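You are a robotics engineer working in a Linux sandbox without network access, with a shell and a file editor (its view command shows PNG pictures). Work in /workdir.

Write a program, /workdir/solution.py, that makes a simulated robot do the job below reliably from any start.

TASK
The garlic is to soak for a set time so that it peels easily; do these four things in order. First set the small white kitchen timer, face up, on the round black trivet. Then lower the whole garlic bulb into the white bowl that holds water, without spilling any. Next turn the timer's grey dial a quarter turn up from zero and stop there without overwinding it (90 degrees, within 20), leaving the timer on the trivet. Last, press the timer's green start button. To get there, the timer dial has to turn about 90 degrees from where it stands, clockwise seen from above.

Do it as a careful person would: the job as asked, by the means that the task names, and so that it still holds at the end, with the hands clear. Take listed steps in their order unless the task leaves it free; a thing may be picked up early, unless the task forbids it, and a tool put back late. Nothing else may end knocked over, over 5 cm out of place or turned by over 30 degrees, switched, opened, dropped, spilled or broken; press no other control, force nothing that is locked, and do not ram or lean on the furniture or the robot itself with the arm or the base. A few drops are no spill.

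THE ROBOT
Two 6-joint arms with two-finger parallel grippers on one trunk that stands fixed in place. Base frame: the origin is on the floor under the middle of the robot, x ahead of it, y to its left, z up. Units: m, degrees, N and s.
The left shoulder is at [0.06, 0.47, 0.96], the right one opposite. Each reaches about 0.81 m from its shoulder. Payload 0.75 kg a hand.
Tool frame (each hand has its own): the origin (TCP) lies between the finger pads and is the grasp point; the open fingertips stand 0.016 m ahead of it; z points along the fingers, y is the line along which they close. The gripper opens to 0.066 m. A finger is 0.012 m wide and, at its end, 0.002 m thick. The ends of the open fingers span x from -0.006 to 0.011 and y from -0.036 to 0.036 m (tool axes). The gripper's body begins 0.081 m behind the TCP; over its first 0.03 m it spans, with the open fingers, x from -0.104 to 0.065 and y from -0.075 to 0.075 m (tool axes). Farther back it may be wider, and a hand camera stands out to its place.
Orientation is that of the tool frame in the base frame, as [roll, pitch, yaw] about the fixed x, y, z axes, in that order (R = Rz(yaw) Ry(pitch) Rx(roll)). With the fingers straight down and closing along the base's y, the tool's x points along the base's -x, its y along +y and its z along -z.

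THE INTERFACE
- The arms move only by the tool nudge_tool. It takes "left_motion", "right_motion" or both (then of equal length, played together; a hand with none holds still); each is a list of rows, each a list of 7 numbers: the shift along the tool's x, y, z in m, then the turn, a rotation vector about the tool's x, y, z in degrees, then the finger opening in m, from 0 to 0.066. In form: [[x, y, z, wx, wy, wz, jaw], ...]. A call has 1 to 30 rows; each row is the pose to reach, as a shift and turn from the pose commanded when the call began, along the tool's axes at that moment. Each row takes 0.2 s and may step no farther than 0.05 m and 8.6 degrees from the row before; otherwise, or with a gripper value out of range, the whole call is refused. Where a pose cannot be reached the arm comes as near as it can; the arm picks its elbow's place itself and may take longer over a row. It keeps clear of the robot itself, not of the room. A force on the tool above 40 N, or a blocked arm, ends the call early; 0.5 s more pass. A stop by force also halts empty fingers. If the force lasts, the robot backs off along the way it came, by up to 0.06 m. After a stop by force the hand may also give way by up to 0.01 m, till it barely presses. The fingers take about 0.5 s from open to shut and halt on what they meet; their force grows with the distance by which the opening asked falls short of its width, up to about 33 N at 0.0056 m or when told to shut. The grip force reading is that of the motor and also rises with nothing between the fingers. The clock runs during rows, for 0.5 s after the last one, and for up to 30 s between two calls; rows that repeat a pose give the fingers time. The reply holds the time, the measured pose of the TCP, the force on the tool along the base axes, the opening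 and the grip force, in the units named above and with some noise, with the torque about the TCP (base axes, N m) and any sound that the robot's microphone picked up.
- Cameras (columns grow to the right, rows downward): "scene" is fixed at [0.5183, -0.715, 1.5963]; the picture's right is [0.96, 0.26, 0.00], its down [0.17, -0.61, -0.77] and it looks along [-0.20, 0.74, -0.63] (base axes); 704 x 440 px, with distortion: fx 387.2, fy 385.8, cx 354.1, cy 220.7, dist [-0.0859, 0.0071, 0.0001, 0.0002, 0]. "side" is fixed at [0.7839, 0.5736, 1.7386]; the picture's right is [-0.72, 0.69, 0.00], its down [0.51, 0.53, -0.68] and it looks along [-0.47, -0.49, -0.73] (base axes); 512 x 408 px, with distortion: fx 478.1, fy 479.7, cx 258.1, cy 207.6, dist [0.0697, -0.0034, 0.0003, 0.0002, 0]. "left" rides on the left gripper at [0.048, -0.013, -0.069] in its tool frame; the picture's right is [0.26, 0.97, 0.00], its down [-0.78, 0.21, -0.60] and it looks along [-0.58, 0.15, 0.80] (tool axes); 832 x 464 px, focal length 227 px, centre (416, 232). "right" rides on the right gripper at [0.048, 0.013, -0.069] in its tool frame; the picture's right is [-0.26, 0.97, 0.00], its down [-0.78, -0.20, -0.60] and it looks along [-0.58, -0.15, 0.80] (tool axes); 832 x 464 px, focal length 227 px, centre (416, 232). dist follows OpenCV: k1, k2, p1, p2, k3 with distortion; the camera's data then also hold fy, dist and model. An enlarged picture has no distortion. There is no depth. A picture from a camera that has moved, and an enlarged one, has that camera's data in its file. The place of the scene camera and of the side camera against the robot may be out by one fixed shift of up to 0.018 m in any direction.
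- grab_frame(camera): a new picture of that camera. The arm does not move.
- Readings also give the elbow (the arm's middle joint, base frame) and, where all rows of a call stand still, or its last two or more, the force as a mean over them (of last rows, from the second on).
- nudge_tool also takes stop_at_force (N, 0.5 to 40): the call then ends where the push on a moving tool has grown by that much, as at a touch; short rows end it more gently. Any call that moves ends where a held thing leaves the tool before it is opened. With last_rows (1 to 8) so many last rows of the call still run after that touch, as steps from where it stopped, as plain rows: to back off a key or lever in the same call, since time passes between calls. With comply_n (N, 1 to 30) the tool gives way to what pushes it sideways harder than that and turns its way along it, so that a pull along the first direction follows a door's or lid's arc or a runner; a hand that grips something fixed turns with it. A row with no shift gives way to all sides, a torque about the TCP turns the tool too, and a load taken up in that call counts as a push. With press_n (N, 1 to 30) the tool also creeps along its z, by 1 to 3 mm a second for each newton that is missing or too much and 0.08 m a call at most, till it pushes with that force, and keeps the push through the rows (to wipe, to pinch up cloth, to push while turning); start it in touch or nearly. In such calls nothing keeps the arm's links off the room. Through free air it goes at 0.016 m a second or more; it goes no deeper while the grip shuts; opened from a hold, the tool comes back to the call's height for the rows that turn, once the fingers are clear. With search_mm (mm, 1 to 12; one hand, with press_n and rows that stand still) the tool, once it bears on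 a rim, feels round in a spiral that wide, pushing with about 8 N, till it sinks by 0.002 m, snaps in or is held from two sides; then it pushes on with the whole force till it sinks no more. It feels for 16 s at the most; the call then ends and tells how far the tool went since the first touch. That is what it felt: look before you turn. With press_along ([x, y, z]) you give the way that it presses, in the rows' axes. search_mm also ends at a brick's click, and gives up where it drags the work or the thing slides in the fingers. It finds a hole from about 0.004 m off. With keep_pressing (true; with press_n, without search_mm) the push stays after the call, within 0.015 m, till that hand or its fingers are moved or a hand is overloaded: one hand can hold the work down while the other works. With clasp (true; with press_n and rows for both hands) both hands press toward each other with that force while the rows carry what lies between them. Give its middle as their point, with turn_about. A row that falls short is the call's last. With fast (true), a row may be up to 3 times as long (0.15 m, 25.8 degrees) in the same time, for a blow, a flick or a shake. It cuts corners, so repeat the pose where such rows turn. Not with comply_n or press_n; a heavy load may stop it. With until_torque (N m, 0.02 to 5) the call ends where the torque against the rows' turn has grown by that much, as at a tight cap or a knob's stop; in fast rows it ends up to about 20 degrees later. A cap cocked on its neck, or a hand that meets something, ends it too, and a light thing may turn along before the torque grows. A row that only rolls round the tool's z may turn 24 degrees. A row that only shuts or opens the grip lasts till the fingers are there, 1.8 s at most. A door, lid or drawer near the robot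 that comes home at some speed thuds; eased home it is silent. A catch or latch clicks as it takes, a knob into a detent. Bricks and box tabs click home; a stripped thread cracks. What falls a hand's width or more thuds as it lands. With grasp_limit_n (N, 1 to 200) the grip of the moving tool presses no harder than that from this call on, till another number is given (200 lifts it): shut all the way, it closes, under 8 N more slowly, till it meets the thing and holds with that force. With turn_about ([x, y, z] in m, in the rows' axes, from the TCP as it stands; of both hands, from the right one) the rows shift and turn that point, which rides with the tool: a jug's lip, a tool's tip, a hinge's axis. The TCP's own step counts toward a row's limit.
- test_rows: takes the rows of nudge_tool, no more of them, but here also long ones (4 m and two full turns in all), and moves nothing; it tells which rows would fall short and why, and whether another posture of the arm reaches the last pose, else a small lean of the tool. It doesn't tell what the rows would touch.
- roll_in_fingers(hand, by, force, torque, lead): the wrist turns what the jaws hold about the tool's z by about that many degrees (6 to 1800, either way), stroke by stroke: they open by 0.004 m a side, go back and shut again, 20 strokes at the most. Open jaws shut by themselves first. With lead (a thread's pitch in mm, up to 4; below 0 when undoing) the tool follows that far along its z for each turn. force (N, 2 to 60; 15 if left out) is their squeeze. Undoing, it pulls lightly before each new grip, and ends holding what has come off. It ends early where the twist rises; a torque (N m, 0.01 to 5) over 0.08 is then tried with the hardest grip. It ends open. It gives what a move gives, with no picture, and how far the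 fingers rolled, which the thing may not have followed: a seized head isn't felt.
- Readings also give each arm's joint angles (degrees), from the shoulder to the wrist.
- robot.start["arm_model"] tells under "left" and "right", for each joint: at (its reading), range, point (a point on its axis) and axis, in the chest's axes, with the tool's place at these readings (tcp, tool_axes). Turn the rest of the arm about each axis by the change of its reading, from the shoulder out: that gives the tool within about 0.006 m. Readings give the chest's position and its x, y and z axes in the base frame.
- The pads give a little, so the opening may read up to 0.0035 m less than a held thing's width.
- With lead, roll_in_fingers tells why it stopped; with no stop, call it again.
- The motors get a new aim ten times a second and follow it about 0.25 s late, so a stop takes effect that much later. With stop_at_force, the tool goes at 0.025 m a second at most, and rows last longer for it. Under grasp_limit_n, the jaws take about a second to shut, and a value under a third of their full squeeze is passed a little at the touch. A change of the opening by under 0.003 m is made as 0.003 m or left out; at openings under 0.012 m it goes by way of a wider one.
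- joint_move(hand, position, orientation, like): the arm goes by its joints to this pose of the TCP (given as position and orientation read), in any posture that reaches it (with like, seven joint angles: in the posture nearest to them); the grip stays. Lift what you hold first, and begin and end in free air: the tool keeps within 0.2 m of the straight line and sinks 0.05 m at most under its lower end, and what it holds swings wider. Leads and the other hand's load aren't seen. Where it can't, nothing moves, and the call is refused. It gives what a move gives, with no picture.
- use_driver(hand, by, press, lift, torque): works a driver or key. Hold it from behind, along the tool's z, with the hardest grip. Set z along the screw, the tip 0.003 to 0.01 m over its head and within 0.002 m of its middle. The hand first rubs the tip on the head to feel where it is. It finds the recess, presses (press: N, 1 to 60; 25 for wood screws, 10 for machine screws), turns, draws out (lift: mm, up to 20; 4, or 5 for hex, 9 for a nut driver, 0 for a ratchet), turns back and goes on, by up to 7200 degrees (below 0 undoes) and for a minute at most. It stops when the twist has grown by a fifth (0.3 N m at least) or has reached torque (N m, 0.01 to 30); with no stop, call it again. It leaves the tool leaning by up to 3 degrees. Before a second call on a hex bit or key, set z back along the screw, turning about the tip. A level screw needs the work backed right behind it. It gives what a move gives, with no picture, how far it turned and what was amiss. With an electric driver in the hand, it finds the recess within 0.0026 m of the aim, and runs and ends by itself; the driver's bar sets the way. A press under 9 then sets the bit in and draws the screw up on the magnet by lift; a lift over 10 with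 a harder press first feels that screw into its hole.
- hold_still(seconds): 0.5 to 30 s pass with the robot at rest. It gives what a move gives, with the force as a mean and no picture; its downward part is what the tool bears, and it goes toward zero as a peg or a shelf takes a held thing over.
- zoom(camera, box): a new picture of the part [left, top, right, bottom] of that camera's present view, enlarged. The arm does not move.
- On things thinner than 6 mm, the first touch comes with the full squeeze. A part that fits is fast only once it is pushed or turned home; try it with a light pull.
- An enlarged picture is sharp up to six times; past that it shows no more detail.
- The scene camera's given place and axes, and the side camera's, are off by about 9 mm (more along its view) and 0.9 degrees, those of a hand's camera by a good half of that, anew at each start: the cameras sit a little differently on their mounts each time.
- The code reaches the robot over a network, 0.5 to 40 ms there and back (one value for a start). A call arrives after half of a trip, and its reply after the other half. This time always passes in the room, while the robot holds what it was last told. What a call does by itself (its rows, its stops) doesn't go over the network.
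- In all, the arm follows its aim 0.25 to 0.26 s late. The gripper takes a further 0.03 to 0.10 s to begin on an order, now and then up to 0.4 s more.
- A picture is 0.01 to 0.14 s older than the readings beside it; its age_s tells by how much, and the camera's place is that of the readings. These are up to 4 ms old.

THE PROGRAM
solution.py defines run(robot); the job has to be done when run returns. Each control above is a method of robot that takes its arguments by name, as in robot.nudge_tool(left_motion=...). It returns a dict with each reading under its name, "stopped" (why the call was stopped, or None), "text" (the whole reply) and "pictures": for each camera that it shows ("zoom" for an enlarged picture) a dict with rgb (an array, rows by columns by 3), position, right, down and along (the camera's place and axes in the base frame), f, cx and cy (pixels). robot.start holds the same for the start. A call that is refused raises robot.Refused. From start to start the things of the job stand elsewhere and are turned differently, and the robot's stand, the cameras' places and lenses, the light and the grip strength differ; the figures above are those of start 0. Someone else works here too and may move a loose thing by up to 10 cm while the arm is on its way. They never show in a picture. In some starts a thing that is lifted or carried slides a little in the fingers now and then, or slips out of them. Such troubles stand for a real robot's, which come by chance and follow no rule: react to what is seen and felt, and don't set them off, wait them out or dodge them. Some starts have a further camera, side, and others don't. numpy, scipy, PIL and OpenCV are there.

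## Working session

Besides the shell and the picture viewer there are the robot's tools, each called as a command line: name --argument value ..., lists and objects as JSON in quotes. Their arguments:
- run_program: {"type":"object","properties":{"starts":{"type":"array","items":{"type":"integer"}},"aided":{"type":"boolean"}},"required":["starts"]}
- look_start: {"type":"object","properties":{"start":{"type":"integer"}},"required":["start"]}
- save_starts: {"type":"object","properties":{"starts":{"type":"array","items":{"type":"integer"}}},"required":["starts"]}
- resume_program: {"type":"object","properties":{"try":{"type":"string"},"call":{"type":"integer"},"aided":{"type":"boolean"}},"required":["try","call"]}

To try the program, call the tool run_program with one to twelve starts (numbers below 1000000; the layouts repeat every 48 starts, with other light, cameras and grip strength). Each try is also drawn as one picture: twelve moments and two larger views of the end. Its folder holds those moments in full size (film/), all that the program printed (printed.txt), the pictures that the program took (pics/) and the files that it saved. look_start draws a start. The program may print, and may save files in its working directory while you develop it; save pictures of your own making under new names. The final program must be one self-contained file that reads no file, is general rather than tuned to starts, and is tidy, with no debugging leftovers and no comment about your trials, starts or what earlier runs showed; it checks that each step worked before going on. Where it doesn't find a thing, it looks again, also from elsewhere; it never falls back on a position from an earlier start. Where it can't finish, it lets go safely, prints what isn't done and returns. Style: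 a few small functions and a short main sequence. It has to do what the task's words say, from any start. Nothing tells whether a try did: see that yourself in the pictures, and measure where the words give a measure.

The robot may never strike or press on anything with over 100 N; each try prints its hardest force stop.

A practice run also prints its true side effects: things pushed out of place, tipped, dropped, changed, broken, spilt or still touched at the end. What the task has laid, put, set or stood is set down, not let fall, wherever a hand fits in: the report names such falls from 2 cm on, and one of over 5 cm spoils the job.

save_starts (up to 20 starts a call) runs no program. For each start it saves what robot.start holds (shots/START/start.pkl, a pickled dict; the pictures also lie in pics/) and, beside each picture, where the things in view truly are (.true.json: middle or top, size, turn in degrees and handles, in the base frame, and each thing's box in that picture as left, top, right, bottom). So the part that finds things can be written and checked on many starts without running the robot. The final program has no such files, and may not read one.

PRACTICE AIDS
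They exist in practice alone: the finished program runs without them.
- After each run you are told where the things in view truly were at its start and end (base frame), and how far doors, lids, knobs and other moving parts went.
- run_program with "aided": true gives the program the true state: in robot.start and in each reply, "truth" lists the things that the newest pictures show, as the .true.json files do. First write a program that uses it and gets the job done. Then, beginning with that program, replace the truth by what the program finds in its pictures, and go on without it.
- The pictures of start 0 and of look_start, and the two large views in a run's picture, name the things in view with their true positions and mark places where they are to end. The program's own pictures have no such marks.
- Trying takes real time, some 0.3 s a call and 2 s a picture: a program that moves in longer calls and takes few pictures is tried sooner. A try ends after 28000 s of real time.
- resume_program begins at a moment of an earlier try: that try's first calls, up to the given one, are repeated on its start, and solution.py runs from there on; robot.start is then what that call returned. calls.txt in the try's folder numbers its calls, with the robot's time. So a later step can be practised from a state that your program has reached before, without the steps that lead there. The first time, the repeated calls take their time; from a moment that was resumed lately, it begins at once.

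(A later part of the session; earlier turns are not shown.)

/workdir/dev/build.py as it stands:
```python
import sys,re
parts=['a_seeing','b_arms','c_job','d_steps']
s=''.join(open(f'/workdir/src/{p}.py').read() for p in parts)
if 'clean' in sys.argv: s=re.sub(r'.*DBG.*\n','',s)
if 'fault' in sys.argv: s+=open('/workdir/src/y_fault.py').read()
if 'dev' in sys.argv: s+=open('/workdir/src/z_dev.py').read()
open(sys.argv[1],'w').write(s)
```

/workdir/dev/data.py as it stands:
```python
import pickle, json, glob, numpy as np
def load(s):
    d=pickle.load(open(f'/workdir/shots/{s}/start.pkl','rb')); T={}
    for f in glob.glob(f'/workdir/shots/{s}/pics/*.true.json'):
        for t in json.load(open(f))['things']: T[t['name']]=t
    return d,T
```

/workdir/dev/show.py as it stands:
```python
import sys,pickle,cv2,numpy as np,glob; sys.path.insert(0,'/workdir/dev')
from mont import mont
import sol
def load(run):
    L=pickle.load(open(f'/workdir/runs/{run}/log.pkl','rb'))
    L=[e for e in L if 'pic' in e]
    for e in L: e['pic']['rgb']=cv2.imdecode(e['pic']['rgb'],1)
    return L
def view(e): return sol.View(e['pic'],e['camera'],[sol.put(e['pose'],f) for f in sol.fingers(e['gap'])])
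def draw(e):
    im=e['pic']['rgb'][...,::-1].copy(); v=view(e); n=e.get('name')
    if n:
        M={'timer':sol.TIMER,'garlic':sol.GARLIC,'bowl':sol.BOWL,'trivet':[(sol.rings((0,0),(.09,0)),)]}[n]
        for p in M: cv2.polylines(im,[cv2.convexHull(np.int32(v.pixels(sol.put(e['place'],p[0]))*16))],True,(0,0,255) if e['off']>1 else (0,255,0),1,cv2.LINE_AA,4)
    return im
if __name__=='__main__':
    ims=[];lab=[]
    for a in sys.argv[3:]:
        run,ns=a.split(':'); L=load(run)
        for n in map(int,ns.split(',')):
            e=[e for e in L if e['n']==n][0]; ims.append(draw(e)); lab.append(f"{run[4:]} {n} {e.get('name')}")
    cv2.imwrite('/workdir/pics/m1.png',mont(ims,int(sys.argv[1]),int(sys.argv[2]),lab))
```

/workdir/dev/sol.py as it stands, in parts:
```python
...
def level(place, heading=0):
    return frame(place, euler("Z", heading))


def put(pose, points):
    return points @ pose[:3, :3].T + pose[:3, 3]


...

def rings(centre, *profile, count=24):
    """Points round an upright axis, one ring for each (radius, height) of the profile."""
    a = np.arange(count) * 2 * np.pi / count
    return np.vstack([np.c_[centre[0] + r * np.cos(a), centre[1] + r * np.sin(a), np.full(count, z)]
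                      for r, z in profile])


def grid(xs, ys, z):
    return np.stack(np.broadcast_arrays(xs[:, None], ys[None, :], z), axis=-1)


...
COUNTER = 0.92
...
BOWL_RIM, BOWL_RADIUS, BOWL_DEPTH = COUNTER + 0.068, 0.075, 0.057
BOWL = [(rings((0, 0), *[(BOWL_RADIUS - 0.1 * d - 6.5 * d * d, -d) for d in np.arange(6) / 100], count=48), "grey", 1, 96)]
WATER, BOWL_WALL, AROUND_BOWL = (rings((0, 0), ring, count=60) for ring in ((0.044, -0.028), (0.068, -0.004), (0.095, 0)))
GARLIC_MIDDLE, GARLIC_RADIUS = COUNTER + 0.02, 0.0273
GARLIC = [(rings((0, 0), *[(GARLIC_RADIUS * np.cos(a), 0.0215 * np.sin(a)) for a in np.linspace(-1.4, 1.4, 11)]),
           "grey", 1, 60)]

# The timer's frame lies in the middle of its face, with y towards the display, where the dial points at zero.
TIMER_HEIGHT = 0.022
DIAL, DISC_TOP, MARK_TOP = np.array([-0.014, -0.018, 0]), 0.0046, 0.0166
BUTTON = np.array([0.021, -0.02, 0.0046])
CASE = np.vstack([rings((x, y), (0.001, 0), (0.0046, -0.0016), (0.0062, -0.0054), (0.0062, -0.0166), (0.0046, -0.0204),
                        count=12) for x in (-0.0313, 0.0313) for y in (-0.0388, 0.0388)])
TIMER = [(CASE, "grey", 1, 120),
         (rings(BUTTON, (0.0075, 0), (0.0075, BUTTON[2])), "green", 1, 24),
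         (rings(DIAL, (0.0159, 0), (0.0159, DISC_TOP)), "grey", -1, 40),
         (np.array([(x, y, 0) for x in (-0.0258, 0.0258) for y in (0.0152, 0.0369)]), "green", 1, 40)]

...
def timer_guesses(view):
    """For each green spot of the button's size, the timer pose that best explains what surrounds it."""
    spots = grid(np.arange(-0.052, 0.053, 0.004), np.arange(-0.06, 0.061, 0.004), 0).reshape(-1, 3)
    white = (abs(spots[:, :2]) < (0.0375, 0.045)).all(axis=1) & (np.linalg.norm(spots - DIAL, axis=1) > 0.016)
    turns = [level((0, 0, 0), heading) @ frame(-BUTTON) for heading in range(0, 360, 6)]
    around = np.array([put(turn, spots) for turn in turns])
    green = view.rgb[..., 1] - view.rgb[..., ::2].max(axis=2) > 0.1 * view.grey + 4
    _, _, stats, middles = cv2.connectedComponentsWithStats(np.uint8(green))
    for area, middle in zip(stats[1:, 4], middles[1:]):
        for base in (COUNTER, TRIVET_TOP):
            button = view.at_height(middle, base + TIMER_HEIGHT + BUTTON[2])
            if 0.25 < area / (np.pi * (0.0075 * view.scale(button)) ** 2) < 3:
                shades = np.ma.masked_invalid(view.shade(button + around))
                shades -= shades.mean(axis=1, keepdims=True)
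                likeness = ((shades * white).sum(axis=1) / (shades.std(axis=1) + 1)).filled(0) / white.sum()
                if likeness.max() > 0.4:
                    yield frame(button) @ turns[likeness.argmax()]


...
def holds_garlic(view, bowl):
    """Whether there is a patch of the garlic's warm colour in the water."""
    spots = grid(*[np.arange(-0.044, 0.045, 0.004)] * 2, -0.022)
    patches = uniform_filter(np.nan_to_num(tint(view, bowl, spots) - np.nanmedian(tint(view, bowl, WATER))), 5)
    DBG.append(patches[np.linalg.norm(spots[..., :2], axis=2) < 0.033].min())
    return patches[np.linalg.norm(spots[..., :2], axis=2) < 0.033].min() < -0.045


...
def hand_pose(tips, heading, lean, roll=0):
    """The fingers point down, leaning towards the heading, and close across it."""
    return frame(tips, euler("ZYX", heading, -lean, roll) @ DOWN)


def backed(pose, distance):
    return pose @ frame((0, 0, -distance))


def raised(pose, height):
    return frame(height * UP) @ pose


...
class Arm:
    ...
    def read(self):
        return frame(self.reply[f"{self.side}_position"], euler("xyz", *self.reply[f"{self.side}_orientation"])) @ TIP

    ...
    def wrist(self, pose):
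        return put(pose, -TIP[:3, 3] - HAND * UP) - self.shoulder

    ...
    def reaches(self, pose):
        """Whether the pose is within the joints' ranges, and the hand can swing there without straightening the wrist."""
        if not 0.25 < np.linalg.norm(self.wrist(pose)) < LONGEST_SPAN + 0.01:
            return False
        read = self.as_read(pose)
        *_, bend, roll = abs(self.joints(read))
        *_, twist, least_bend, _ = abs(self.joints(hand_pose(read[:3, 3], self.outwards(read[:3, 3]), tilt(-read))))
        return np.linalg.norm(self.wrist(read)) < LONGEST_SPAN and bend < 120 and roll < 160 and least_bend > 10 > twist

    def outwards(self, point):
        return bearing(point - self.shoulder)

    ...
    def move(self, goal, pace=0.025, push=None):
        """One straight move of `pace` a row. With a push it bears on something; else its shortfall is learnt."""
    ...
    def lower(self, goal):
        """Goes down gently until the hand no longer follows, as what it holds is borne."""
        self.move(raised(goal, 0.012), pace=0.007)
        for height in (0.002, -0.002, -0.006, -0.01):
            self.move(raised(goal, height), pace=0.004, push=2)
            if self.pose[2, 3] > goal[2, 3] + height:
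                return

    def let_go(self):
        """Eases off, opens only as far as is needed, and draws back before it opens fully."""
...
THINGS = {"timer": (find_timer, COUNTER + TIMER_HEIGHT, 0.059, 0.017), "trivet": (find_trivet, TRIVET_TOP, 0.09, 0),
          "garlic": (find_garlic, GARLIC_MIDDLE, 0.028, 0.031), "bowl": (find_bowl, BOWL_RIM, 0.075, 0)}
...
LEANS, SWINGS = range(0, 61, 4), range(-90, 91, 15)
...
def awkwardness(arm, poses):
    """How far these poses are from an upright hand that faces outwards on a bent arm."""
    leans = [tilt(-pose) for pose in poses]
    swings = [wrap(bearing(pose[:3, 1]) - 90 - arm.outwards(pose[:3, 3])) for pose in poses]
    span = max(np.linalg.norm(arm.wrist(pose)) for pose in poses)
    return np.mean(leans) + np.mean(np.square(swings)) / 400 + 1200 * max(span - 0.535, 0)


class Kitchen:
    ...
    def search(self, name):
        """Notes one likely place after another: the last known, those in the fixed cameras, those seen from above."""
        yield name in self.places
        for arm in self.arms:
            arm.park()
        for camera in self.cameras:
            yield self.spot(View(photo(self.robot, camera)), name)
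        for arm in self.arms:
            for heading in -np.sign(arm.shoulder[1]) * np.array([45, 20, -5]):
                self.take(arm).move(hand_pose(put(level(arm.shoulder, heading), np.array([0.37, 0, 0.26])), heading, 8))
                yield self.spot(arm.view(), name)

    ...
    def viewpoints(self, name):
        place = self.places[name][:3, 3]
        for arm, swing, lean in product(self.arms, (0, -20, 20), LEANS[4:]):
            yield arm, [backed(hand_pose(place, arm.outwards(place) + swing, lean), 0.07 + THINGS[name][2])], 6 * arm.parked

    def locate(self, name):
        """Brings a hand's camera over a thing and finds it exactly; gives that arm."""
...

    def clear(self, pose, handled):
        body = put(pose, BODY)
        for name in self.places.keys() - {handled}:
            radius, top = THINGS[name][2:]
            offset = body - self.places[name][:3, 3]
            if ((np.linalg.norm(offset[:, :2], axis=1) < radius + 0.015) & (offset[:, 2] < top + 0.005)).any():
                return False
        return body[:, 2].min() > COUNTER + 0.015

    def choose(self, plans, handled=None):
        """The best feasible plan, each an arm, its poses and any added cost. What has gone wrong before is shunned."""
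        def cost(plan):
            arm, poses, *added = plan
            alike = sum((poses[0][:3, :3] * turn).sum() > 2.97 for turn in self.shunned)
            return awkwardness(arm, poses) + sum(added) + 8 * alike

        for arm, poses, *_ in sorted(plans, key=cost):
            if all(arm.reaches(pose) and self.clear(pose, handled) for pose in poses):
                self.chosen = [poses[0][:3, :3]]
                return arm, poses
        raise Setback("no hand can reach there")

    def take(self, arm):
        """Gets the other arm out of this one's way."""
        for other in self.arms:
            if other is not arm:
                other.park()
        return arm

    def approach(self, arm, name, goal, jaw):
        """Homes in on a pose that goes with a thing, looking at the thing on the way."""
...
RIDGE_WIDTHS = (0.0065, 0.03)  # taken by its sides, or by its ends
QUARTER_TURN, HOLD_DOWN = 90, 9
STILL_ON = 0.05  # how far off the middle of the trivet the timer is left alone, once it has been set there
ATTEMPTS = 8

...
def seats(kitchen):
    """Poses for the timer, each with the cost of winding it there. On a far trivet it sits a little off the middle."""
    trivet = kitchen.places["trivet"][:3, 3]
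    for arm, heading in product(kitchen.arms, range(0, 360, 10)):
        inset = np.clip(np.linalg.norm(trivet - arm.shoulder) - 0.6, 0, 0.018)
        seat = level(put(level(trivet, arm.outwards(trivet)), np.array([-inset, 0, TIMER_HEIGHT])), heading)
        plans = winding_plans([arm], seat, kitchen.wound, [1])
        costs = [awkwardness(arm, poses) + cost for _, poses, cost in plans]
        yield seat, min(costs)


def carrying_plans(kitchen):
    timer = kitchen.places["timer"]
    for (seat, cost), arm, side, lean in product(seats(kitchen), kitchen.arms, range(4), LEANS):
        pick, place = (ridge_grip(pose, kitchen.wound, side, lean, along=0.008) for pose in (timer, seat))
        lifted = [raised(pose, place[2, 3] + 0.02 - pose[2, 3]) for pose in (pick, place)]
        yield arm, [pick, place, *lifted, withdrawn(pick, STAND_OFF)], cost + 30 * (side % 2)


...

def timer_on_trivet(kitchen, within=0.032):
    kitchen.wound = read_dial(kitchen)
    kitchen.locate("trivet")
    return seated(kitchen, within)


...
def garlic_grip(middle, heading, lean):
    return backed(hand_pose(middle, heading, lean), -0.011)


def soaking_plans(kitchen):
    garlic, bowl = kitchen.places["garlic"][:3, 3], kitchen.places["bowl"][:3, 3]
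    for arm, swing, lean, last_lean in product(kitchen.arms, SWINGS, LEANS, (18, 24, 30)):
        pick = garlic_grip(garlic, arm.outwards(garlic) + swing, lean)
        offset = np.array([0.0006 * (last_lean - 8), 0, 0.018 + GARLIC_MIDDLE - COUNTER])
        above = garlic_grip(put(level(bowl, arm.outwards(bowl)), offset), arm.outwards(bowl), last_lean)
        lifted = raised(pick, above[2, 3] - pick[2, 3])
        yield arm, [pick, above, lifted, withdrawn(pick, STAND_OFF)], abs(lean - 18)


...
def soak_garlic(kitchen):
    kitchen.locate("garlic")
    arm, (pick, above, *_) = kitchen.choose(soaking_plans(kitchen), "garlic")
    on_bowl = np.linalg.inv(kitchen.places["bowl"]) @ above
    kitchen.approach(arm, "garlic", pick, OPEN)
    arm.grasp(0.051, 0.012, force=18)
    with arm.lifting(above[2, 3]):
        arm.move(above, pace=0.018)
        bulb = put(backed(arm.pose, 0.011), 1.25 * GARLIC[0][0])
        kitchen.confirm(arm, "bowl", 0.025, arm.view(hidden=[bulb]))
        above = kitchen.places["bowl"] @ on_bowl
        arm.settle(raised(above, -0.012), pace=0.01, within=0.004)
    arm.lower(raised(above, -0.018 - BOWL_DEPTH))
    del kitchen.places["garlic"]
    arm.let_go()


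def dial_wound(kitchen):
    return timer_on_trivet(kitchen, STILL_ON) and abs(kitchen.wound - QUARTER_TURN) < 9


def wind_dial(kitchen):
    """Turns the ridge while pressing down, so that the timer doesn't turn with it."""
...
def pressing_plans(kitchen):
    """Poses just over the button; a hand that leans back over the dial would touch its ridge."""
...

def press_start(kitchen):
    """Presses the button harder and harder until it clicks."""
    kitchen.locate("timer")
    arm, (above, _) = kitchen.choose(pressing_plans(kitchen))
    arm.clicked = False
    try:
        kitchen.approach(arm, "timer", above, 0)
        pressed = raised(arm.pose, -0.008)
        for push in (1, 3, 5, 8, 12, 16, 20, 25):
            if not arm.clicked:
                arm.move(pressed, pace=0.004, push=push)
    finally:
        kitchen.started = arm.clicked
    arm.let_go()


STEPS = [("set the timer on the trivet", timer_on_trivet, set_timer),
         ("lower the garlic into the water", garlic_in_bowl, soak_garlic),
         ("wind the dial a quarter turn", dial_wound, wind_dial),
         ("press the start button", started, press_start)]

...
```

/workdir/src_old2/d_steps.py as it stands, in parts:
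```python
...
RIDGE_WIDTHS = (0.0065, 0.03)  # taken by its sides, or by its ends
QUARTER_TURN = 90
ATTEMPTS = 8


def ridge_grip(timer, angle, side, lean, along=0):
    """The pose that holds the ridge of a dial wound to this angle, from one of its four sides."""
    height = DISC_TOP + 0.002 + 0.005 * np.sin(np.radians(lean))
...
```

```bash
cd /workdir; python3 dev/sum.py 018 | cut -c1-420; grep -h -B6 "Setback: the timer" runs/018_start{19,21}/trace.txt | cut -c1-140; grep -h -B3 -A3 "click" runs/018_start21/trace.txt | cut -c1-140;  grep "look timer" runs/018_start*/trace.txt | grep -E "tilt ([3-9]|[0-9][0-9])" | cut -d: -f2 | cut -c1-120
```

```text
018_start19 Fmax30 D0.2/0.0@-37 g6(r13 ln0) D1.6/1.4@2 [the timer is not where it was.] D1.2/1.4@10 g6(r60 ln24) D2.0/1.6@1 H-0.00 g54(l0 ln16) [injected drop.] H-0.00 g54(l15 ln24) H-0.13 D0.8/1.6@1 g6(r37 ln24) D85.2/85.1@-4 g0(r15 ln24) click1
018_start20 Fmax30 D0.4/0.0@-117 g6(r-53 ln-0) D1.3/0.6@-9 g6(r44 ln36) D1.2/1.0@-10 H-0.00 g54(l0 ln24) [injected drop.] H-0.00 g54(l1 ln16) H-0.11 D-0.1/1.0@-10 g6(r35 ln24) D87.2/87.2@-13 g0(r15 ln24) click1
018_start21 Fmax28 D0.5/0.0@-58 [the timer is not where it was.] D0.7/0.0@-61 g6(r18 ln32) D-2.3/0.1@-10 H-0.00 g53(l0 ln32) [injected drop.] H-0.00 g54(l0 ln20) H-0.14 D-0.7/0.1@-11 g6(r37 ln36) D85.8/86.1@-15 g0(r15 ln32) click1
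018_start22 Fmax28 D1.2/0.0@79 g6(r-36 ln0) D2.8/1.7@-2 g6(r46 ln49) D2.7/3.0@-0 H0.00 g55(l0 ln16) [injected drop.] H-0.00 g54(l15 ln16) H-0.12 D0.6/3.0@-0 g6(r41 ln32) D89.2/89.0@-3 g0(r30 ln32) click1
 34 r look timer off 0.3 [ 410 -137  954] tilt 18.5 yaw 2 true-err [ 2.8 -3.4] 0.4 wr [ 1.2 -0.6 -0.2] []
    dial 1.6 {'now': 1.4}
 35 r move [ 368  -75 1084] sw0 ln24 err [ 1.1 -1.6 -2.9] 0.3 F [-10. -14.  -9.] gap 65.7 s0.528 
 36 r look trivet off 2.0 [408 -22 938] tilt 0.0 true-err [4.1 6.1]  [0.68]
 37 r move [ 397 -170 1011] sw49 ln43 err [ 0.7 -0.3  1.5] 0.4 F [1. 3. 4.] gap 65.7 s0.434 
 38 r look timer off 50.7 [ 400 -187  943] tilt 4.0 yaw 6 true-err [-0.5 -0. ] -0.9 wr [ 1.2 -0.6 -0.2] []
Setback: the timer is not where it was.
--
 15 r move [ 440 -100 1079] sw0 ln28 err [-1.9 -0.3  2.2] 0.4 F [-13. -14. -10.] gap 65.9 s0.533 
 16 r look trivet off 22.4 [490 -70 938] tilt 0.0 true-err [2.  2.9]  [0.8]
 17 r move [ 475 -327 1009] sw12 ln12 err [-0.3  1.9 -1.2] 0.6 F [2. 2. 5.] gap 65.9 s0.478 
 18 r look timer off 0.8 [ 496 -330  942] tilt 0.3 yaw -58 true-err [ 0.8 -0.3] 0.1 wr [ 1.7 -0.4 -0.1] []
 19 r move [ 478 -325  973] sw12 ln12 err [ 2.  -3.3  1.3] 0.3 F [ 3. -0.  6.] gap 65.9 s0.464 
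 20 r look timer off 63.1 [ 478 -391  941] tilt 0.5 yaw -60 true-err [-0.4  0.1] -0.3 wr [ 1.4 -0.4  0.5] []
Setback: the timer is not where it was.
139 r move [504 -97 971] sw15 ln32 err [0.8 0.4 2.1] 0.2 F [ 5.  4. -4.] gap 0.0 s0.515 
140 r move [504 -97 971] sw15 ln32 err [1.  0.6 2.5] 0.3 F [15. 11.  1.] gap 0.0 s0.515 
141 r look timer off 0.7 [489 -72 959] tilt 0.2 yaw -15 true-err [0.1 2.1] -0.4 wr [ 0.8 -0.4  0.7] []
   !! 142  ['heard: click']
142 r move [505 -97 966] sw14 ln32 err [ 0.8 -0.2  0.1] 0.3 F [ 2.  1. 11.] gap 0.0 s0.512 1
143 r move [ 494 -113 1035] sw15 ln32 err [-2.   0.2 -4.8] 0.4 F [-1.  1. -9.] gap 0.0 s0.523 
144 r grip 66 -> 65.9 0.0N
 33 r look timer off 8.8 [ 410 -138  955] tilt 18.6 yaw 2 true-err [ 2.6 -3.6] 0.4 wr [ 1.2 -0.6 -0.2] []
 34 r look timer off 0.3 [ 410 -137  954] tilt 18.5 yaw 2 true-err [ 2.8 -3.4] 0.4 wr [ 1.2 -0.6 -0.2] []
 38 r look timer off 50.7 [ 400 -187  943] tilt 4.0 yaw 6 true-err [-0.5 -0. ] -0.9 wr [ 1.2 -0.6 -0.2] []
 33 r look timer off 10.3 [ 451 -195  952] tilt 16.3 yaw -9 true-err [ 0.9 -9.2] 0.3 wr [ 0.9 -2.7 -1.4] []
 34 r look timer off 0.4 [ 451 -195  951] tilt 16.5 yaw -9 true-err [ 1.2 -9.1] 0.3 wr [ 0.9 -2.7 -1.4] []
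 38 r look timer off 8.1 [ 446 -189  950] tilt 15.5 yaw -8 true-err [-4.3 -3.2] 0.8 wr [ 0.9 -2.7 -1.4] []
 40 r look timer off 0.7 [ 446 -188  950] tilt 15.9 yaw -8 true-err [-4.3 -2.4] 0.9 wr [ 0.9 -2.7 -1.4] []
 44 r look timer off 0.5 [ 446 -188  950] tilt 16.0 yaw -8 true-err [-4.5 -1.9] 1.4 wr [ 0.9 -2.7 -1.4] []
 34 r look timer off 8.0 [ 448 -153  956] tilt 17.1 yaw -2 true-err [0.5 0.4] 1.4 wr [ 1.5  1.3 -2. ] []
 35 r look timer off 0.2 [ 448 -152  955] tilt 17.2 yaw -2 true-err [0.7 0.6] 1.3 wr [ 1.5  1.3 -2. ] []
 39 r look timer off 5.4 [ 447 -158  951] tilt 16.9 yaw -2 true-err [-0.5 -4.7] 0.8 wr [ 1.5  1.3 -2. ] []
 41 r look timer off 0.9 [ 446 -157  951] tilt 17.1 yaw -2 true-err [-1.4 -4.5] 0.9 wr [ 1.5  1.3 -2. ] []
 45 r look timer off 0.4 [ 445 -158  950] tilt 17.2 yaw -2 true-err [-1.7 -4.6] 1.1 wr [ 1.5  1.3 -2. ] []
```

View /workdir/runs/018_start19/film.png

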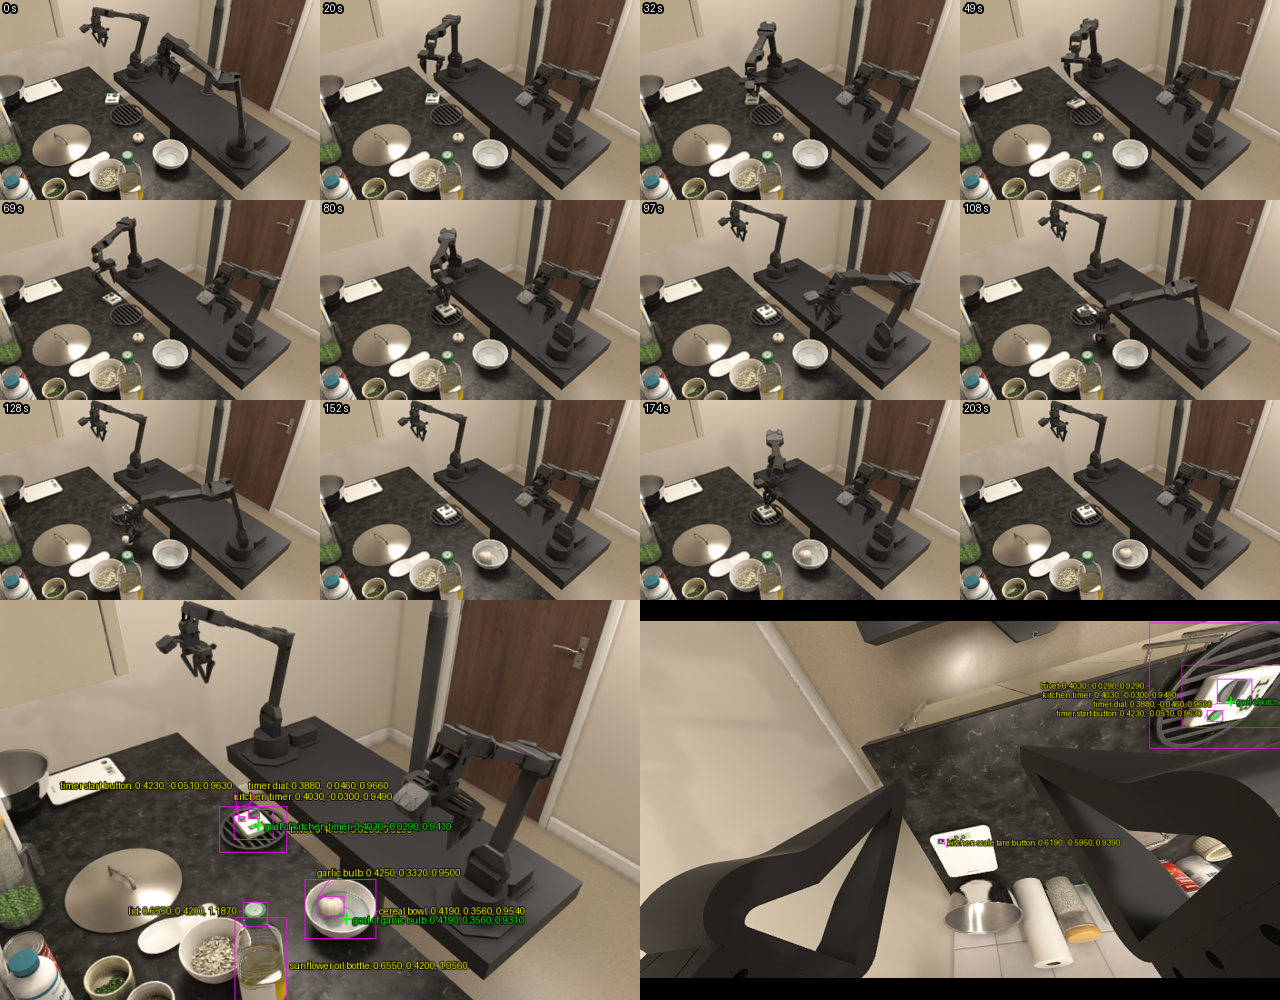

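```bash
cd /workdir; python3 - <<'E'
def sub(f,a,b,c=1):
    s=open(f).read(); assert a in s,(f,a); open(f,'w').write(s.replace(a,b) if c==0 else s.replace(a,b,c))
A,B,C,D=[f'src/{p}.py' for p in ('a_seeing','b_arms','c_job','d_steps')]
s=open(D).read(); i=s.index('def press_start'); j=s.index('STEPS = ')
s=s[:i]+'''def press_start(kitchen):
    """Presses the button harder and harder, and once more after its click, so that it is right down."""
    if not dial_wound(kitchen):
        return wind_dial(kitchen)
    arm, (above, _) = kitchen.choose(pressing_plans(kitchen))
    arm.clicked = False
    try:
        kitchen.approach(arm, "timer", above, 0)
        above = arm.pose
        for push in (1, 3, 5, 8, 11, 14, 17, 20, 23):
            last = arm.clicked
            arm.move(raised(above, -0.0075 - 0.0004 * push), pace=0.004, push=push)
            if last:
                break
    finally:
        kitchen.started = arm.clicked
    arm.let_go()


'''+s[j:]
open(D,'w').write(s)
sub(D,'''    arm.lower(raised(above, -0.018 - BOWL_DEPTH))
    del kitchen.places["garlic"]
''','''    del kitchen.places["garlic"]
    arm.lower(raised(above, -OVER_RIM - BOWL_DEPTH))
''')
sub(D,'0, 0.018 + GARLIC_MIDDLE - COUNTER])','0, OVER_RIM + GARLIC_MIDDLE - COUNTER])')
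sub(D,'''QUARTER_TURN, HOLD_DOWN = 90, 9
STILL_ON = 0.05  # how far off the middle of the trivet the timer is left alone, once it has been set there
''','''QUARTER_TURN = 90
HOLD_DOWN = 9  # newtons on the dial while it is wound
CENTRED, STILL_ON = 0.032, 0.05  # how far off the trivet's middle the timer may be when set down, and later on
OVER_RIM = 0.018  # how high the garlic is carried over the bowl's rim
PAST_MIDDLE = 0.011  # how far the fingertips reach past the garlic's middle
''')
sub(D,'within=0.032','within=CENTRED')
sub(D,'lean), -0.011)','lean), -PAST_MIDDLE)')
sub(D,'backed(arm.pose, 0.011)','backed(arm.pose, PAST_MIDDLE)')
sub(D,'''        costs = [awkwardness(arm, poses) + cost for _, poses, cost in plans]
        yield seat, min(costs)
''','''        yield seat, min(awkwardness(arm, poses) + cost for _, poses, cost in plans)
''')
sub(D,'''def carrying_plans(kitchen):
''','''def carrying_plans(kitchen):
    """Ways to take the timer by its ridge and set it on a seat."""
''')
sub(D,'''def soaking_plans(kitchen):
''','''def soaking_plans(kitchen):
    """Ways to pick the garlic and hold it over the bowl, so far beyond the middle that the fingers miss the rim."""
''')
sub(A,'''BOWL = [(rings((0, 0), *[(BOWL_RADIUS - 0.1 * d - 6.5 * d * d, -d) for d in np.arange(6) / 100], count=48), "grey", 1, 96)]
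WATER, BOWL_WALL, AROUND_BOWL = (rings((0, 0), ring, count=60) for ring in ((0.044, -0.028), (0.068, -0.004), (0.095, 0)))
GARLIC_MIDDLE, GARLIC_RADIUS = COUNTER + 0.02, 0.0273
GARLIC = [(rings((0, 0), *[(GARLIC_RADIUS * np.cos(a), 0.0215 * np.sin(a)) for a in np.linspace(-1.4, 1.4, 11)]),
           "grey", 1, 60)]
''','''BOWL = [(rings([(BOWL_RADIUS - 0.1 * d - 6.5 * d * d, -d) for d in np.arange(6) / 100], count=48), "grey", 1, 96)]
WATER, BOWL_WALL, AROUND_BOWL = (rings([ring], count=60) for ring in ((0.044, -0.028), (0.068, -0.004), (0.095, 0)))
GARLIC_MIDDLE, GARLIC_RADIUS = COUNTER + 0.02, 0.0273
BULB = rings([(GARLIC_RADIUS * np.cos(a), 0.0215 * np.sin(a)) for a in np.linspace(-1.4, 1.4, 11)])
GARLIC = [(BULB, "grey", 1, 60)]
''')
sub(A,'def rings(centre, *profile, count=24):','def rings(profile, centre=(0, 0), count=24):')
sub(A,'''CASE = np.vstack([rings((x, y), (0.001, 0), (0.0046, -0.0016), (0.0062, -0.0054), (0.0062, -0.0166), (0.0046, -0.0204),
                        count=12) for x in (-0.0313, 0.0313) for y in (-0.0388, 0.0388)])
''','''CORNER = [(0.001, 0), (0.0046, -0.0016), (0.0062, -0.0054), (0.0062, -0.0166), (0.0046, -0.0204)]
CASE = np.vstack([rings(CORNER, corner, count=12) for corner in product((-0.0313, 0.0313), (-0.0388, 0.0388))])
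''')
sub(A,'rings(BUTTON, (0.0075, 0), (0.0075, BUTTON[2]))','rings([(BUTTON_RADIUS, 0), (BUTTON_RADIUS, BUTTON[2])], BUTTON)')
sub(A,'rings(DIAL, (0.0159, 0), (0.0159, DISC_TOP))','rings([(DISC_RADIUS, 0), (DISC_RADIUS, DISC_TOP)], DIAL)')
sub(A,'''DIAL, DISC_TOP, MARK_TOP = np.array([-0.014, -0.018, 0]), 0.0046, 0.0166
BUTTON = np.array([0.021, -0.02, 0.0046])
''','''DIAL, DISC_RADIUS, DISC_TOP, MARK_TOP = np.array([-0.014, -0.018, 0]), 0.0159, 0.0046, 0.0166
BUTTON, BUTTON_RADIUS = np.array([0.021, -0.02, 0.0046]), 0.0075
DISPLAY = grid(np.array([-0.0258, 0.0258]), np.array([0.0152, 0.0369]), 0).reshape(-1, 3)
''')
sub(A,'(np.array([(x, y, 0) for x in (-0.0258, 0.0258) for y in (0.0152, 0.0369)]), "green", 1, 40)','(DISPLAY, "green", 1, 40)')
sub(A,'(np.pi * (0.0075 * view','(np.pi * (BUTTON_RADIUS * view')
sub(A,'axis=1) > 0.016)','axis=1) > DISC_RADIUS)')
sub(D,'1.25 * GARLIC[0][0]','1.25 * BULB')
sub(A,'''    return patches[np.linalg.norm(spots[..., :2], axis=2) < 0.033].min() < -0.045''','''    return patches[np.linalg.norm(spots[..., :2], axis=2) < 0.033].min() < -0.045''')
sub(B,'''"""Whether the pose is within the joints' ranges, and the hand can swing there without straightening the wrist."""''','''"""Whether the pose is in the joints' ranges, and the hand can swing there with the wrist staying bent."""''')
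sub(C,'''"""Notes one likely place after another: the last known, those in the fixed cameras, those seen from above."""''','''"""Notes one likely place after another: the last known, then from the fixed cameras, then from above."""''')
sub(C,'''                self.take(arm).move(hand_pose(put(level(arm.shoulder, heading), np.array([0.37, 0, 0.26])), heading, 8))
''','''                lookout = level(arm.shoulder, heading) @ hand_pose((0.37, 0, 0.26), 0, 8)
                self.take(arm).move(lookout)
''')
sub(C,'''        for arm, swing, lean in product(self.arms, (0, -20, 20), LEANS[4:]):
            yield arm, [backed(hand_pose(place, arm.outwards(place) + swing, lean), 0.07 + THINGS[name][2])], 6 * arm.parked
''','''        for arm, swing, lean in product(self.arms, (0, -20, 20), LEANS[4:]):
            pointing = hand_pose(place, arm.outwards(place) + swing, lean)
            yield arm, [backed(pointing, 0.07 + THINGS[name][2])], 6 * arm.parked
''')
sub(C,'''    def clear(self, pose, handled):
''','''    def clear(self, pose, handled):
        """Whether the gripper's body keeps off the counter and off the things that it isn't handling."""
''')
sub(C,'''arm, poses, *added = plan''','''arm, poses, added = plan''')
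sub(C,'+ sum(added) +','+ added +')
sub(C,'for arm, poses, *_ in sorted','for arm, poses, _ in sorted')
sub(C,'''"""The best feasible plan, each an arm, its poses and any added cost. What has gone wrong before is shunned."""''','''"""The best feasible plan, each an arm, its poses and an added cost. Plans like failed ones are shunned."""''')
E
python3 dev/build.py dev/clean.py clean; awk 'length>120{print FILENAME": "FNR": "length}' dev/clean.py; python3 -m pyflakes dev/clean.py; python3 dev/build.py dev/sol.py; python3 dev/build.py solution.py dev; python3 dev/t23.py 2>&1 | grep -v -i warn
```

```text
0 ['scene:bowl:WRONG[526. 404. 997.]']
4 ['scene:bowl:WRONG[526. 363. 999.]']
21 ['scene:garlic:none']
25 ['scene:bowl:none']
26 ['side:garlic:none']
31 ['scene:garlic:none']
33 ['side:garlic:none']
[] {True: (17, np.float32(-0.14935148), np.float32(-0.10524324)), False: (45, np.float32(-0.011359724), np.float32(0.0026406995))}
python3.13: No module named pyflakes
```

run_program --starts '[0,9,23,25,26,27,28,29]' --aided true

```text
start 0: the program ran to its end; ended at 147 s after 115 calls; force stops 0; side effects: none; picture: runs/019_start0/film.png
truly, at the start (base frame, m): kitchen timer middle [0.45, -0.337, 0.931], turned -65.0 degrees; trivet middle [0.508, -0.102, 0.929], turned 77.0 degrees; garlic bulb middle [0.507, 0.116, 0.946], turned 103.0 degrees; cereal bowl middle [0.519, 0.36, 0.954], turned -153.0 degrees; timer dial middle [0.428, -0.332, 0.948], turned to 0.0 degrees (shut 0.0, open 300.0); timer start button middle [0.441, -0.364, 0.945], slid to -0.0 (shut 0.0, open 0.002); lid middle [0.705, 0.37, 1.187], turned -120.0 degrees; jar lid middle [0.705, 0.525, 1.02], turned -130.0 degrees; sunflower oil bottle middle [0.705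, 0.37, 1.056], turned -120.0 degrees
truly, at the end (base frame, m): kitchen timer middle [0.508, -0.098, 0.949], turned -10.0 degrees; trivet middle [0.508, -0.102, 0.929], turned 77.0 degrees; garlic bulb middle [0.525, 0.359, 0.963], turned 127.0 degrees; cereal bowl middle [0.519, 0.36, 0.954], turned -153.0 degrees; timer dial middle [0.491, -0.114, 0.966], turned to 89.9 degrees (shut 0.0, open 300.0); timer start button middle [0.525, -0.122, 0.963], slid to -0.0 (shut 0.0, open 0.002); lid middle [0.705, 0.37, 1.187], turned -120.0 degrees; jar lid middle [0.705, 0.525, 1.02], turned -130.0 degrees
truly, parts that move: timer dial turns from 0 (shut) to 300 (open) degrees: 0 at the start, 0 to 89.9 on the way, 89.9 at the end; timer start button slides from 0 (shut) to 2 (open) mm: -0 at the start, -0 to 2.5 on the way, -0 at the end; kitchen scale tare button slides from 0 (shut) to 2 (open) mm: -0 at the start, -0 to -0 on the way, -0 at the end; left pan cupboard door turns from 0 (shut) to 108 (open) degrees: 0 at the start, 0 to 0 on the way, 0 at the end; top drawer slides from 0 (shut) to 475 (open) mm: 0 at the start, 0 to 0 on the way, 0 at the end; second drawer slides from 0 (shut) to 475 (open) mm: 0 at the start, 0 to 0 on the way, 0 at the end

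start 9: the program ran to its end; ended at 145 s after 112 calls; force stops 0; side effects: none; picture: runs/019_start9/film.png
truly, at the start (base frame, m): kitchen timer middle [0.517, -0.327, 0.931], turned 150.0 degrees; trivet middle [0.519, -0.155, 0.929], turned 0.0 degrees; garlic bulb middle [0.526, 0.078, 0.946], turned -60.0 degrees; cereal bowl middle [0.518, 0.318, 0.954], turned 12.0 degrees; timer dial middle [0.538, -0.318, 0.948], turned to 0.0 degrees (shut 0.0, open 300.0); timer start button middle [0.509, -0.299, 0.945], slid to -0.0 (shut 0.0, open 0.002)
truly, at the end (base frame, m): kitchen timer middle [0.519, -0.159, 0.949], turned 159.0 degrees; trivet middle [0.517, -0.156, 0.929], turned -1.0 degrees; garlic bulb middle [0.53, 0.318, 0.963], turned -39.0 degrees; cereal bowl middle [0.519, 0.319, 0.954], turned 12.0 degrees; timer dial middle [0.539, -0.147, 0.966], turned to 88.9 degrees (shut 0.0, open 300.0); timer start button middle [0.507, -0.133, 0.963], slid to -0.0 (shut 0.0, open 0.002)
truly, parts that move: timer dial turns from 0 (shut) to 300 (open) degrees: 0 at the start, 0 to 88.9 on the way, 88.9 at the end; timer start button slides from 0 (shut) to 2 (open) mm: -0 at the start, -0 to 2.5 on the way, -0 at the end; kitchen scale tare button slides from 0 (shut) to 2 (open) mm: -0 at the start, -0 to -0 on the way, -0 at the end; left pan cupboard door turns from 0 (shut) to 108 (open) degrees: 0 at the start, 0 to 0 on the way, 0 at the end; top drawer slides from 0 (shut) to 475 (open) mm: 0 at the start, 0 to 0 on the way, 0 at the end; second drawer slides from 0 (shut) to 475 (open) mm: 0 at the start, 0 to 0 on the way, 0 at the end

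start 23: the program ran to its end; ended at 156 s after 118 calls; force stops 0; side effects: none; picture: runs/019_start23/film.png
truly, at the start (base frame, m): kitchen timer middle [0.415, -0.243, 0.931], turned 97.0 degrees; trivet middle [0.395, -0.092, 0.929], turned -179.0 degrees; garlic bulb middle [0.509, 0.092, 0.946], turned -155.0 degrees; cereal bowl middle [0.415, 0.253, 0.954], turned 167.0 degrees; timer dial middle [0.435, -0.255, 0.948], turned to 0.0 degrees (shut 0.0, open 300.0); timer start button middle [0.432, -0.22, 0.945], slid to -0.0 (shut 0.0, open 0.002); lid middle [0.655, 0.32, 1.187], turned -120.0 degrees; jar lid middle [0.655, 0.475, 1.02], turned -130.0 degrees; sunflower oil bottle middle [0.655, 0.32, 1.056], turned -120.0 degrees; garlic paste jar middle [0.655, 0.475, 0.971], turned -130.0 degrees
truly, at the end (base frame, m): kitchen timer middle [0.394, -0.094, 0.949], turned 172.0 degrees; trivet middle [0.394, -0.093, 0.929], turned -179.0 degrees; garlic bulb middle [0.423, 0.251, 0.963], turned -143.0 degrees; cereal bowl middle [0.415, 0.253, 0.954], turned 167.0 degrees; timer dial middle [0.41, -0.078, 0.966], turned to 90.2 degrees (shut 0.0, open 300.0); timer start button middle [0.376, -0.071, 0.963], slid to -0.0 (shut 0.0, open 0.002); lid middle [0.655, 0.32, 1.187], turned -120.0 degrees; jar lid middle [0.655, 0.475, 1.02], turned -130.0 degrees; sunflower oil bottle middle [0.655, 0.32, 1.056], turned -120.0 degrees; garlic paste jar middle [0.655, 0.475, 0.971], turned -130.0 degrees
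truly, parts that move: timer dial turns from 0 (shut) to 300 (open) degrees: 0 at the start, 0 to 90.2 on the way, 90.2 at the end; timer start button slides from 0 (shut) to 2 (open) mm: -0 at the start, -0 to 2.5 on the way, -0 at the end; kitchen scale tare button slides from 0 (shut) to 2 (open) mm: -0 at the start, -0 to -0 on the way, -0 at the end; left pan cupboard door turns from 0 (shut) to 108 (open) degrees: 0 at the start, 0 to 0 on the way, 0 at the end
Setback: the timer is not where it was.

start 25: the program ran to its end; ended at 161 s after 112 calls; force stops 0; side effects: none; picture: runs/019_start25/film.png
truly, at the start (base frame, m): kitchen timer middle [0.556, -0.227, 0.931], turned 114.0 degrees; trivet middle [0.471, -0.029, 0.929], turned -171.0 degrees; garlic bulb middle [0.431, 0.117, 0.946], turned -177.0 degrees; cereal bowl middle [0.513, 0.276, 0.954], turned 66.0 degrees; timer dial middle [0.578, -0.232, 0.948], turned to 0.0 degrees (shut 0.0, open 300.0); timer start button middle [0.566, -0.2, 0.945], slid to -0.0 (shut 0.0, open 0.002); lid middle [0.705, 0.37, 1.187], turned -120.0 degrees; jar lid middle [0.705, 0.525, 1.02], turned -130.0 degrees; sunflower oil bottle middle [0.705, 0.37, 1.056], turned -120.0 degrees
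truly, at the end (base frame, m): kitchen timer middle [0.466, -0.027, 0.949], turned 179.0 degrees; trivet middle [0.473, -0.028, 0.929], turned -172.0 degrees; garlic bulb middle [0.52, 0.269, 0.964], turned -157.0 degrees; cereal bowl middle [0.513, 0.275, 0.954], turned 66.0 degrees; timer dial middle [0.48, -0.009, 0.966], turned to 88.4 degrees (shut 0.0, open 300.0); timer start button middle [0.445, -0.006, 0.963], slid to -0.0 (shut 0.0, open 0.002); lid middle [0.705, 0.37, 1.187], turned -120.0 degrees; jar lid middle [0.705, 0.525, 1.02], turned -130.0 degrees; sunflower oil bottle middle [0.705, 0.37, 1.056], turned -120.0 degrees
truly, parts that move: timer dial turns from 0 (shut) to 300 (open) degrees: 0 at the start, 0 to 88.4 on the way, 88.4 at the end; timer start button slides from 0 (shut) to 2 (open) mm: -0 at the start, -0 to 2.5 on the way, -0 at the end; left pan cupboard door turns from 0 (shut) to 108 (open) degrees: 0 at the start, 0 to 0 on the way, 0 at the end; top drawer slides from 0 (shut) to 475 (open) mm: 0 at the start, 0 to 0 on the way, 0 at the end

start 26: the program ran to its end; ended at 172 s after 130 calls; force stops 0; side effects: none; picture: runs/019_start26/film.png
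truly, at the start (base frame, m): kitchen timer middle [0.46, -0.314, 0.931], turned 2.0 degrees; trivet middle [0.461, -0.107, 0.929], turned 5.0 degrees; garlic bulb middle [0.41, 0.049, 0.946], turned -178.0 degrees; cereal bowl middle [0.423, 0.323, 0.954], turned 117.0 degrees; timer dial middle [0.447, -0.333, 0.948], turned to 0.0 degrees (shut 0.0, open 300.0); timer start button middle [0.482, -0.333, 0.945], slid to -0.0 (shut 0.0, open 0.002); lid middle [0.655, 0.32, 1.187], turned -120.0 degrees; jar lid middle [0.655, 0.475, 1.02], turned -130.0 degrees; sunflower oil bottle middle [0.655, 0.32, 1.056], turned -120.0 degrees; garlic paste jar middle [0.655, 0.475, 0.971], turned -130.0 degrees
truly, at the end (base frame, m): kitchen timer middle [0.462, -0.11, 0.949], turned -22.0 degrees; trivet middle [0.459, -0.109, 0.929], turned 4.0 degrees; garlic bulb middle [0.429, 0.319, 0.963], turned -151.0 degrees; cereal bowl middle [0.423, 0.323, 0.954], turned 117.0 degrees; timer dial middle [0.442, -0.122, 0.966], turned to 86.0 degrees (shut 0.0, open 300.0); timer start button middle [0.474, -0.137, 0.963], slid to -0.0 (shut 0.0, open 0.002); lid middle [0.655, 0.32, 1.187], turned -120.0 degrees; jar lid middle [0.655, 0.475, 1.02], turned -130.0 degrees; sunflower oil bottle middle [0.655, 0.32, 1.056], turned -120.0 degrees; garlic paste jar middle [0.655, 0.475, 0.971], turned -130.0 degrees
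truly, parts that move: timer dial turns from 0 (shut) to 300 (open) degrees: 0 at the start, 0 to 86 on the way, 86 at the end; timer start button slides from 0 (shut) to 2 (open) mm: -0 at the start, -0 to 2.5 on the way, -0 at the end; kitchen scale tare button slides from 0 (shut) to 2 (open) mm: -0 at the start, -0 to -0 on the way, -0 at the end
Setback: stopped in row 6 (right hand): the held thing left the tool; the commanded pose is now the measured o

start 27: the program ran to its end; ended at 172 s after 122 calls; force stops 0; side effects: none; picture: runs/019_start27/film.png
truly, at the start (base frame, m): kitchen timer middle [0.419, -0.291, 0.931], turned 5.0 degrees; trivet middle [0.463, 0.027, 0.929], turned -172.0 degrees; garlic bulb middle [0.356, 0.197, 0.946], turned -105.0 degrees; cereal bowl middle [0.437, 0.351, 0.954], turned 85.0 degrees; timer dial middle [0.406, -0.31, 0.948], turned to 0.0 degrees (shut 0.0, open 300.0); timer start button middle [0.442, -0.309, 0.945], slid to -0.0 (shut 0.0, open 0.002)
truly, at the end (base frame, m): kitchen timer middle [0.45, -0.003, 0.949], turned -3.0 degrees; trivet middle [0.462, 0.024, 0.929], turned -173.0 degrees; garlic bulb middle [0.444, 0.347, 0.963], turned -80.0 degrees; cereal bowl middle [0.437, 0.351, 0.954], turned 85.0 degrees; timer dial middle [0.435, -0.02, 0.966], turned to 86.3 degrees (shut 0.0, open 300.0); timer start button middle [0.47, -0.024, 0.963], slid to -0.0 (shut 0.0, open 0.002); lid middle [0.655, 0.42, 1.187], turned -120.0 degrees; sunflower oil bottle middle [0.655, 0.42, 1.056], turned -120.0 degrees; jar lid middle [0.655, 0.575, 1.02], turned -130.0 degrees; kitchen scale tare button middle [0.619, -0.595, 0.939], slid to -0.0 (shut 0.0, open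 0.002); garlic paste jar middle [0.655, 0.575, 0.971], turned -130.0 degrees
truly, parts that move: timer dial turns from 0 (shut) to 300 (open) degrees: 0 at the start, 0 to 86.3 on the way, 86.3 at the end; timer start button slides from 0 (shut) to 2 (open) mm: -0 at the start, -0 to 2.5 on the way, -0 at the end; kitchen scale tare button slides from 0 (shut) to 2 (open) mm: -0 at the start, -0 to -0 on the way, -0 at the end; left pan cupboard door turns from 0 (shut) to 108 (open) degrees: 0 at the start, 0 to 0 on the way, 0 at the end
Setback: the timer is not where it was.

start 28: the program ran to its end; ended at 163 s after 126 calls; force stops 0; side effects: none; picture: runs/019_start28/film.png
truly, at the start (base frame, m): kitchen timer middle [0.611, -0.31, 0.931], turned -94.0 degrees; trivet middle [0.536, -0.109, 0.929], turned -93.0 degrees; garlic bulb middle [0.51, 0.047, 0.946], turned -154.0 degrees; cereal bowl middle [0.498, 0.245, 0.954], turned -162.0 degrees; timer dial middle [0.594, -0.295, 0.948], turned to 0.0 degrees (shut 0.0, open 300.0); timer start button middle [0.59, -0.33, 0.945], slid to -0.0 (shut 0.0, open 0.002)
truly, at the end (base frame, m): kitchen timer middle [0.539, -0.108, 0.949], turned -12.0 degrees; trivet middle [0.536, -0.109, 0.929], turned -95.0 degrees; garlic bulb middle [0.506, 0.241, 0.964], turned -152.0 degrees; cereal bowl middle [0.498, 0.245, 0.954], turned -162.0 degrees; timer dial middle [0.521, -0.123, 0.966], turned to 85.4 degrees (shut 0.0, open 300.0); timer start button middle [0.555, -0.132, 0.963], slid to -0.0 (shut 0.0, open 0.002)
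truly, parts that move: timer dial turns from 0 (shut) to 300 (open) degrees: 0 at the start, 0 to 85.9 on the way, 85.4 at the end; timer start button slides from 0 (shut) to 2 (open) mm: -0 at the start, -0 to 2.5 on the way, -0 at the end; kitchen scale tare button slides from 0 (shut) to 2 (open) mm: -0 at the start, -0 to -0 on the way, -0 at the end; left pan cupboard door turns from 0 (shut) to 108 (open) degrees: 0 at the start, 0 to 0 on the way, 0 at the end; top drawer slides from 0 (shut) to 475 (open) mm: 0 at the start, 0 to 0 on the way, 0 at the end
Setback: the timer is not where it was.

start 29: the program ran to its end; ended at 150 s after 112 calls; force stops 0; side effects: none; picture: runs/019_start29/film.png
truly, at the start (base frame, m): kitchen timer middle [0.407, -0.283, 0.931], turned -19.0 degrees; trivet middle [0.462, -0.093, 0.929], turned 175.0 degrees; garlic bulb middle [0.41, 0.06, 0.946], turned 70.0 degrees; cereal bowl middle [0.472, 0.252, 0.954], turned 107.0 degrees; timer dial middle [0.388, -0.295, 0.948], turned to 0.0 degrees (shut 0.0, open 300.0); timer start button middle [0.42, -0.309, 0.945], slid to -0.0 (shut 0.0, open 0.002); jar lid middle [0.655, 0.475, 1.02], turned -130.0 degrees; lid middle [0.655, 0.32, 1.187], turned -120.0 degrees; garlic paste jar middle [0.655, 0.475, 0.971], turned -130.0 degrees; sunflower oil bottle middle [0.655, 0.32, 1.056], turned -120.0 degrees
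truly, at the end (base frame, m): kitchen timer middle [0.469, -0.098, 0.949], turned -12.0 degrees; trivet middle [0.46, -0.095, 0.929], turned 175.0 degrees; garlic bulb middle [0.478, 0.249, 0.963], turned 95.0 degrees; cereal bowl middle [0.472, 0.252, 0.954], turned 107.0 degrees; timer dial middle [0.452, -0.113, 0.966], turned to 87.8 degrees (shut 0.0, open 300.0); timer start button middle [0.486, -0.122, 0.963], slid to -0.0 (shut 0.0, open 0.002); lid middle [0.655, 0.32, 1.187], turned -120.0 degrees; jar lid middle [0.655, 0.475, 1.02], turned -130.0 degrees; sunflower oil bottle middle [0.655, 0.32, 1.056], turned -120.0 degrees; garlic paste jar middle [0.655, 0.475, 0.971], turned -130.0 degrees
truly, parts that move: timer dial turns from 0 (shut) to 300 (open) degrees: 0 at the start, 0 to 87.8 on the way, 87.8 at the end; timer start button slides from 0 (shut) to 2 (open) mm: -0 at the start, -0 to 2.5 on the way, -0 at the end
```

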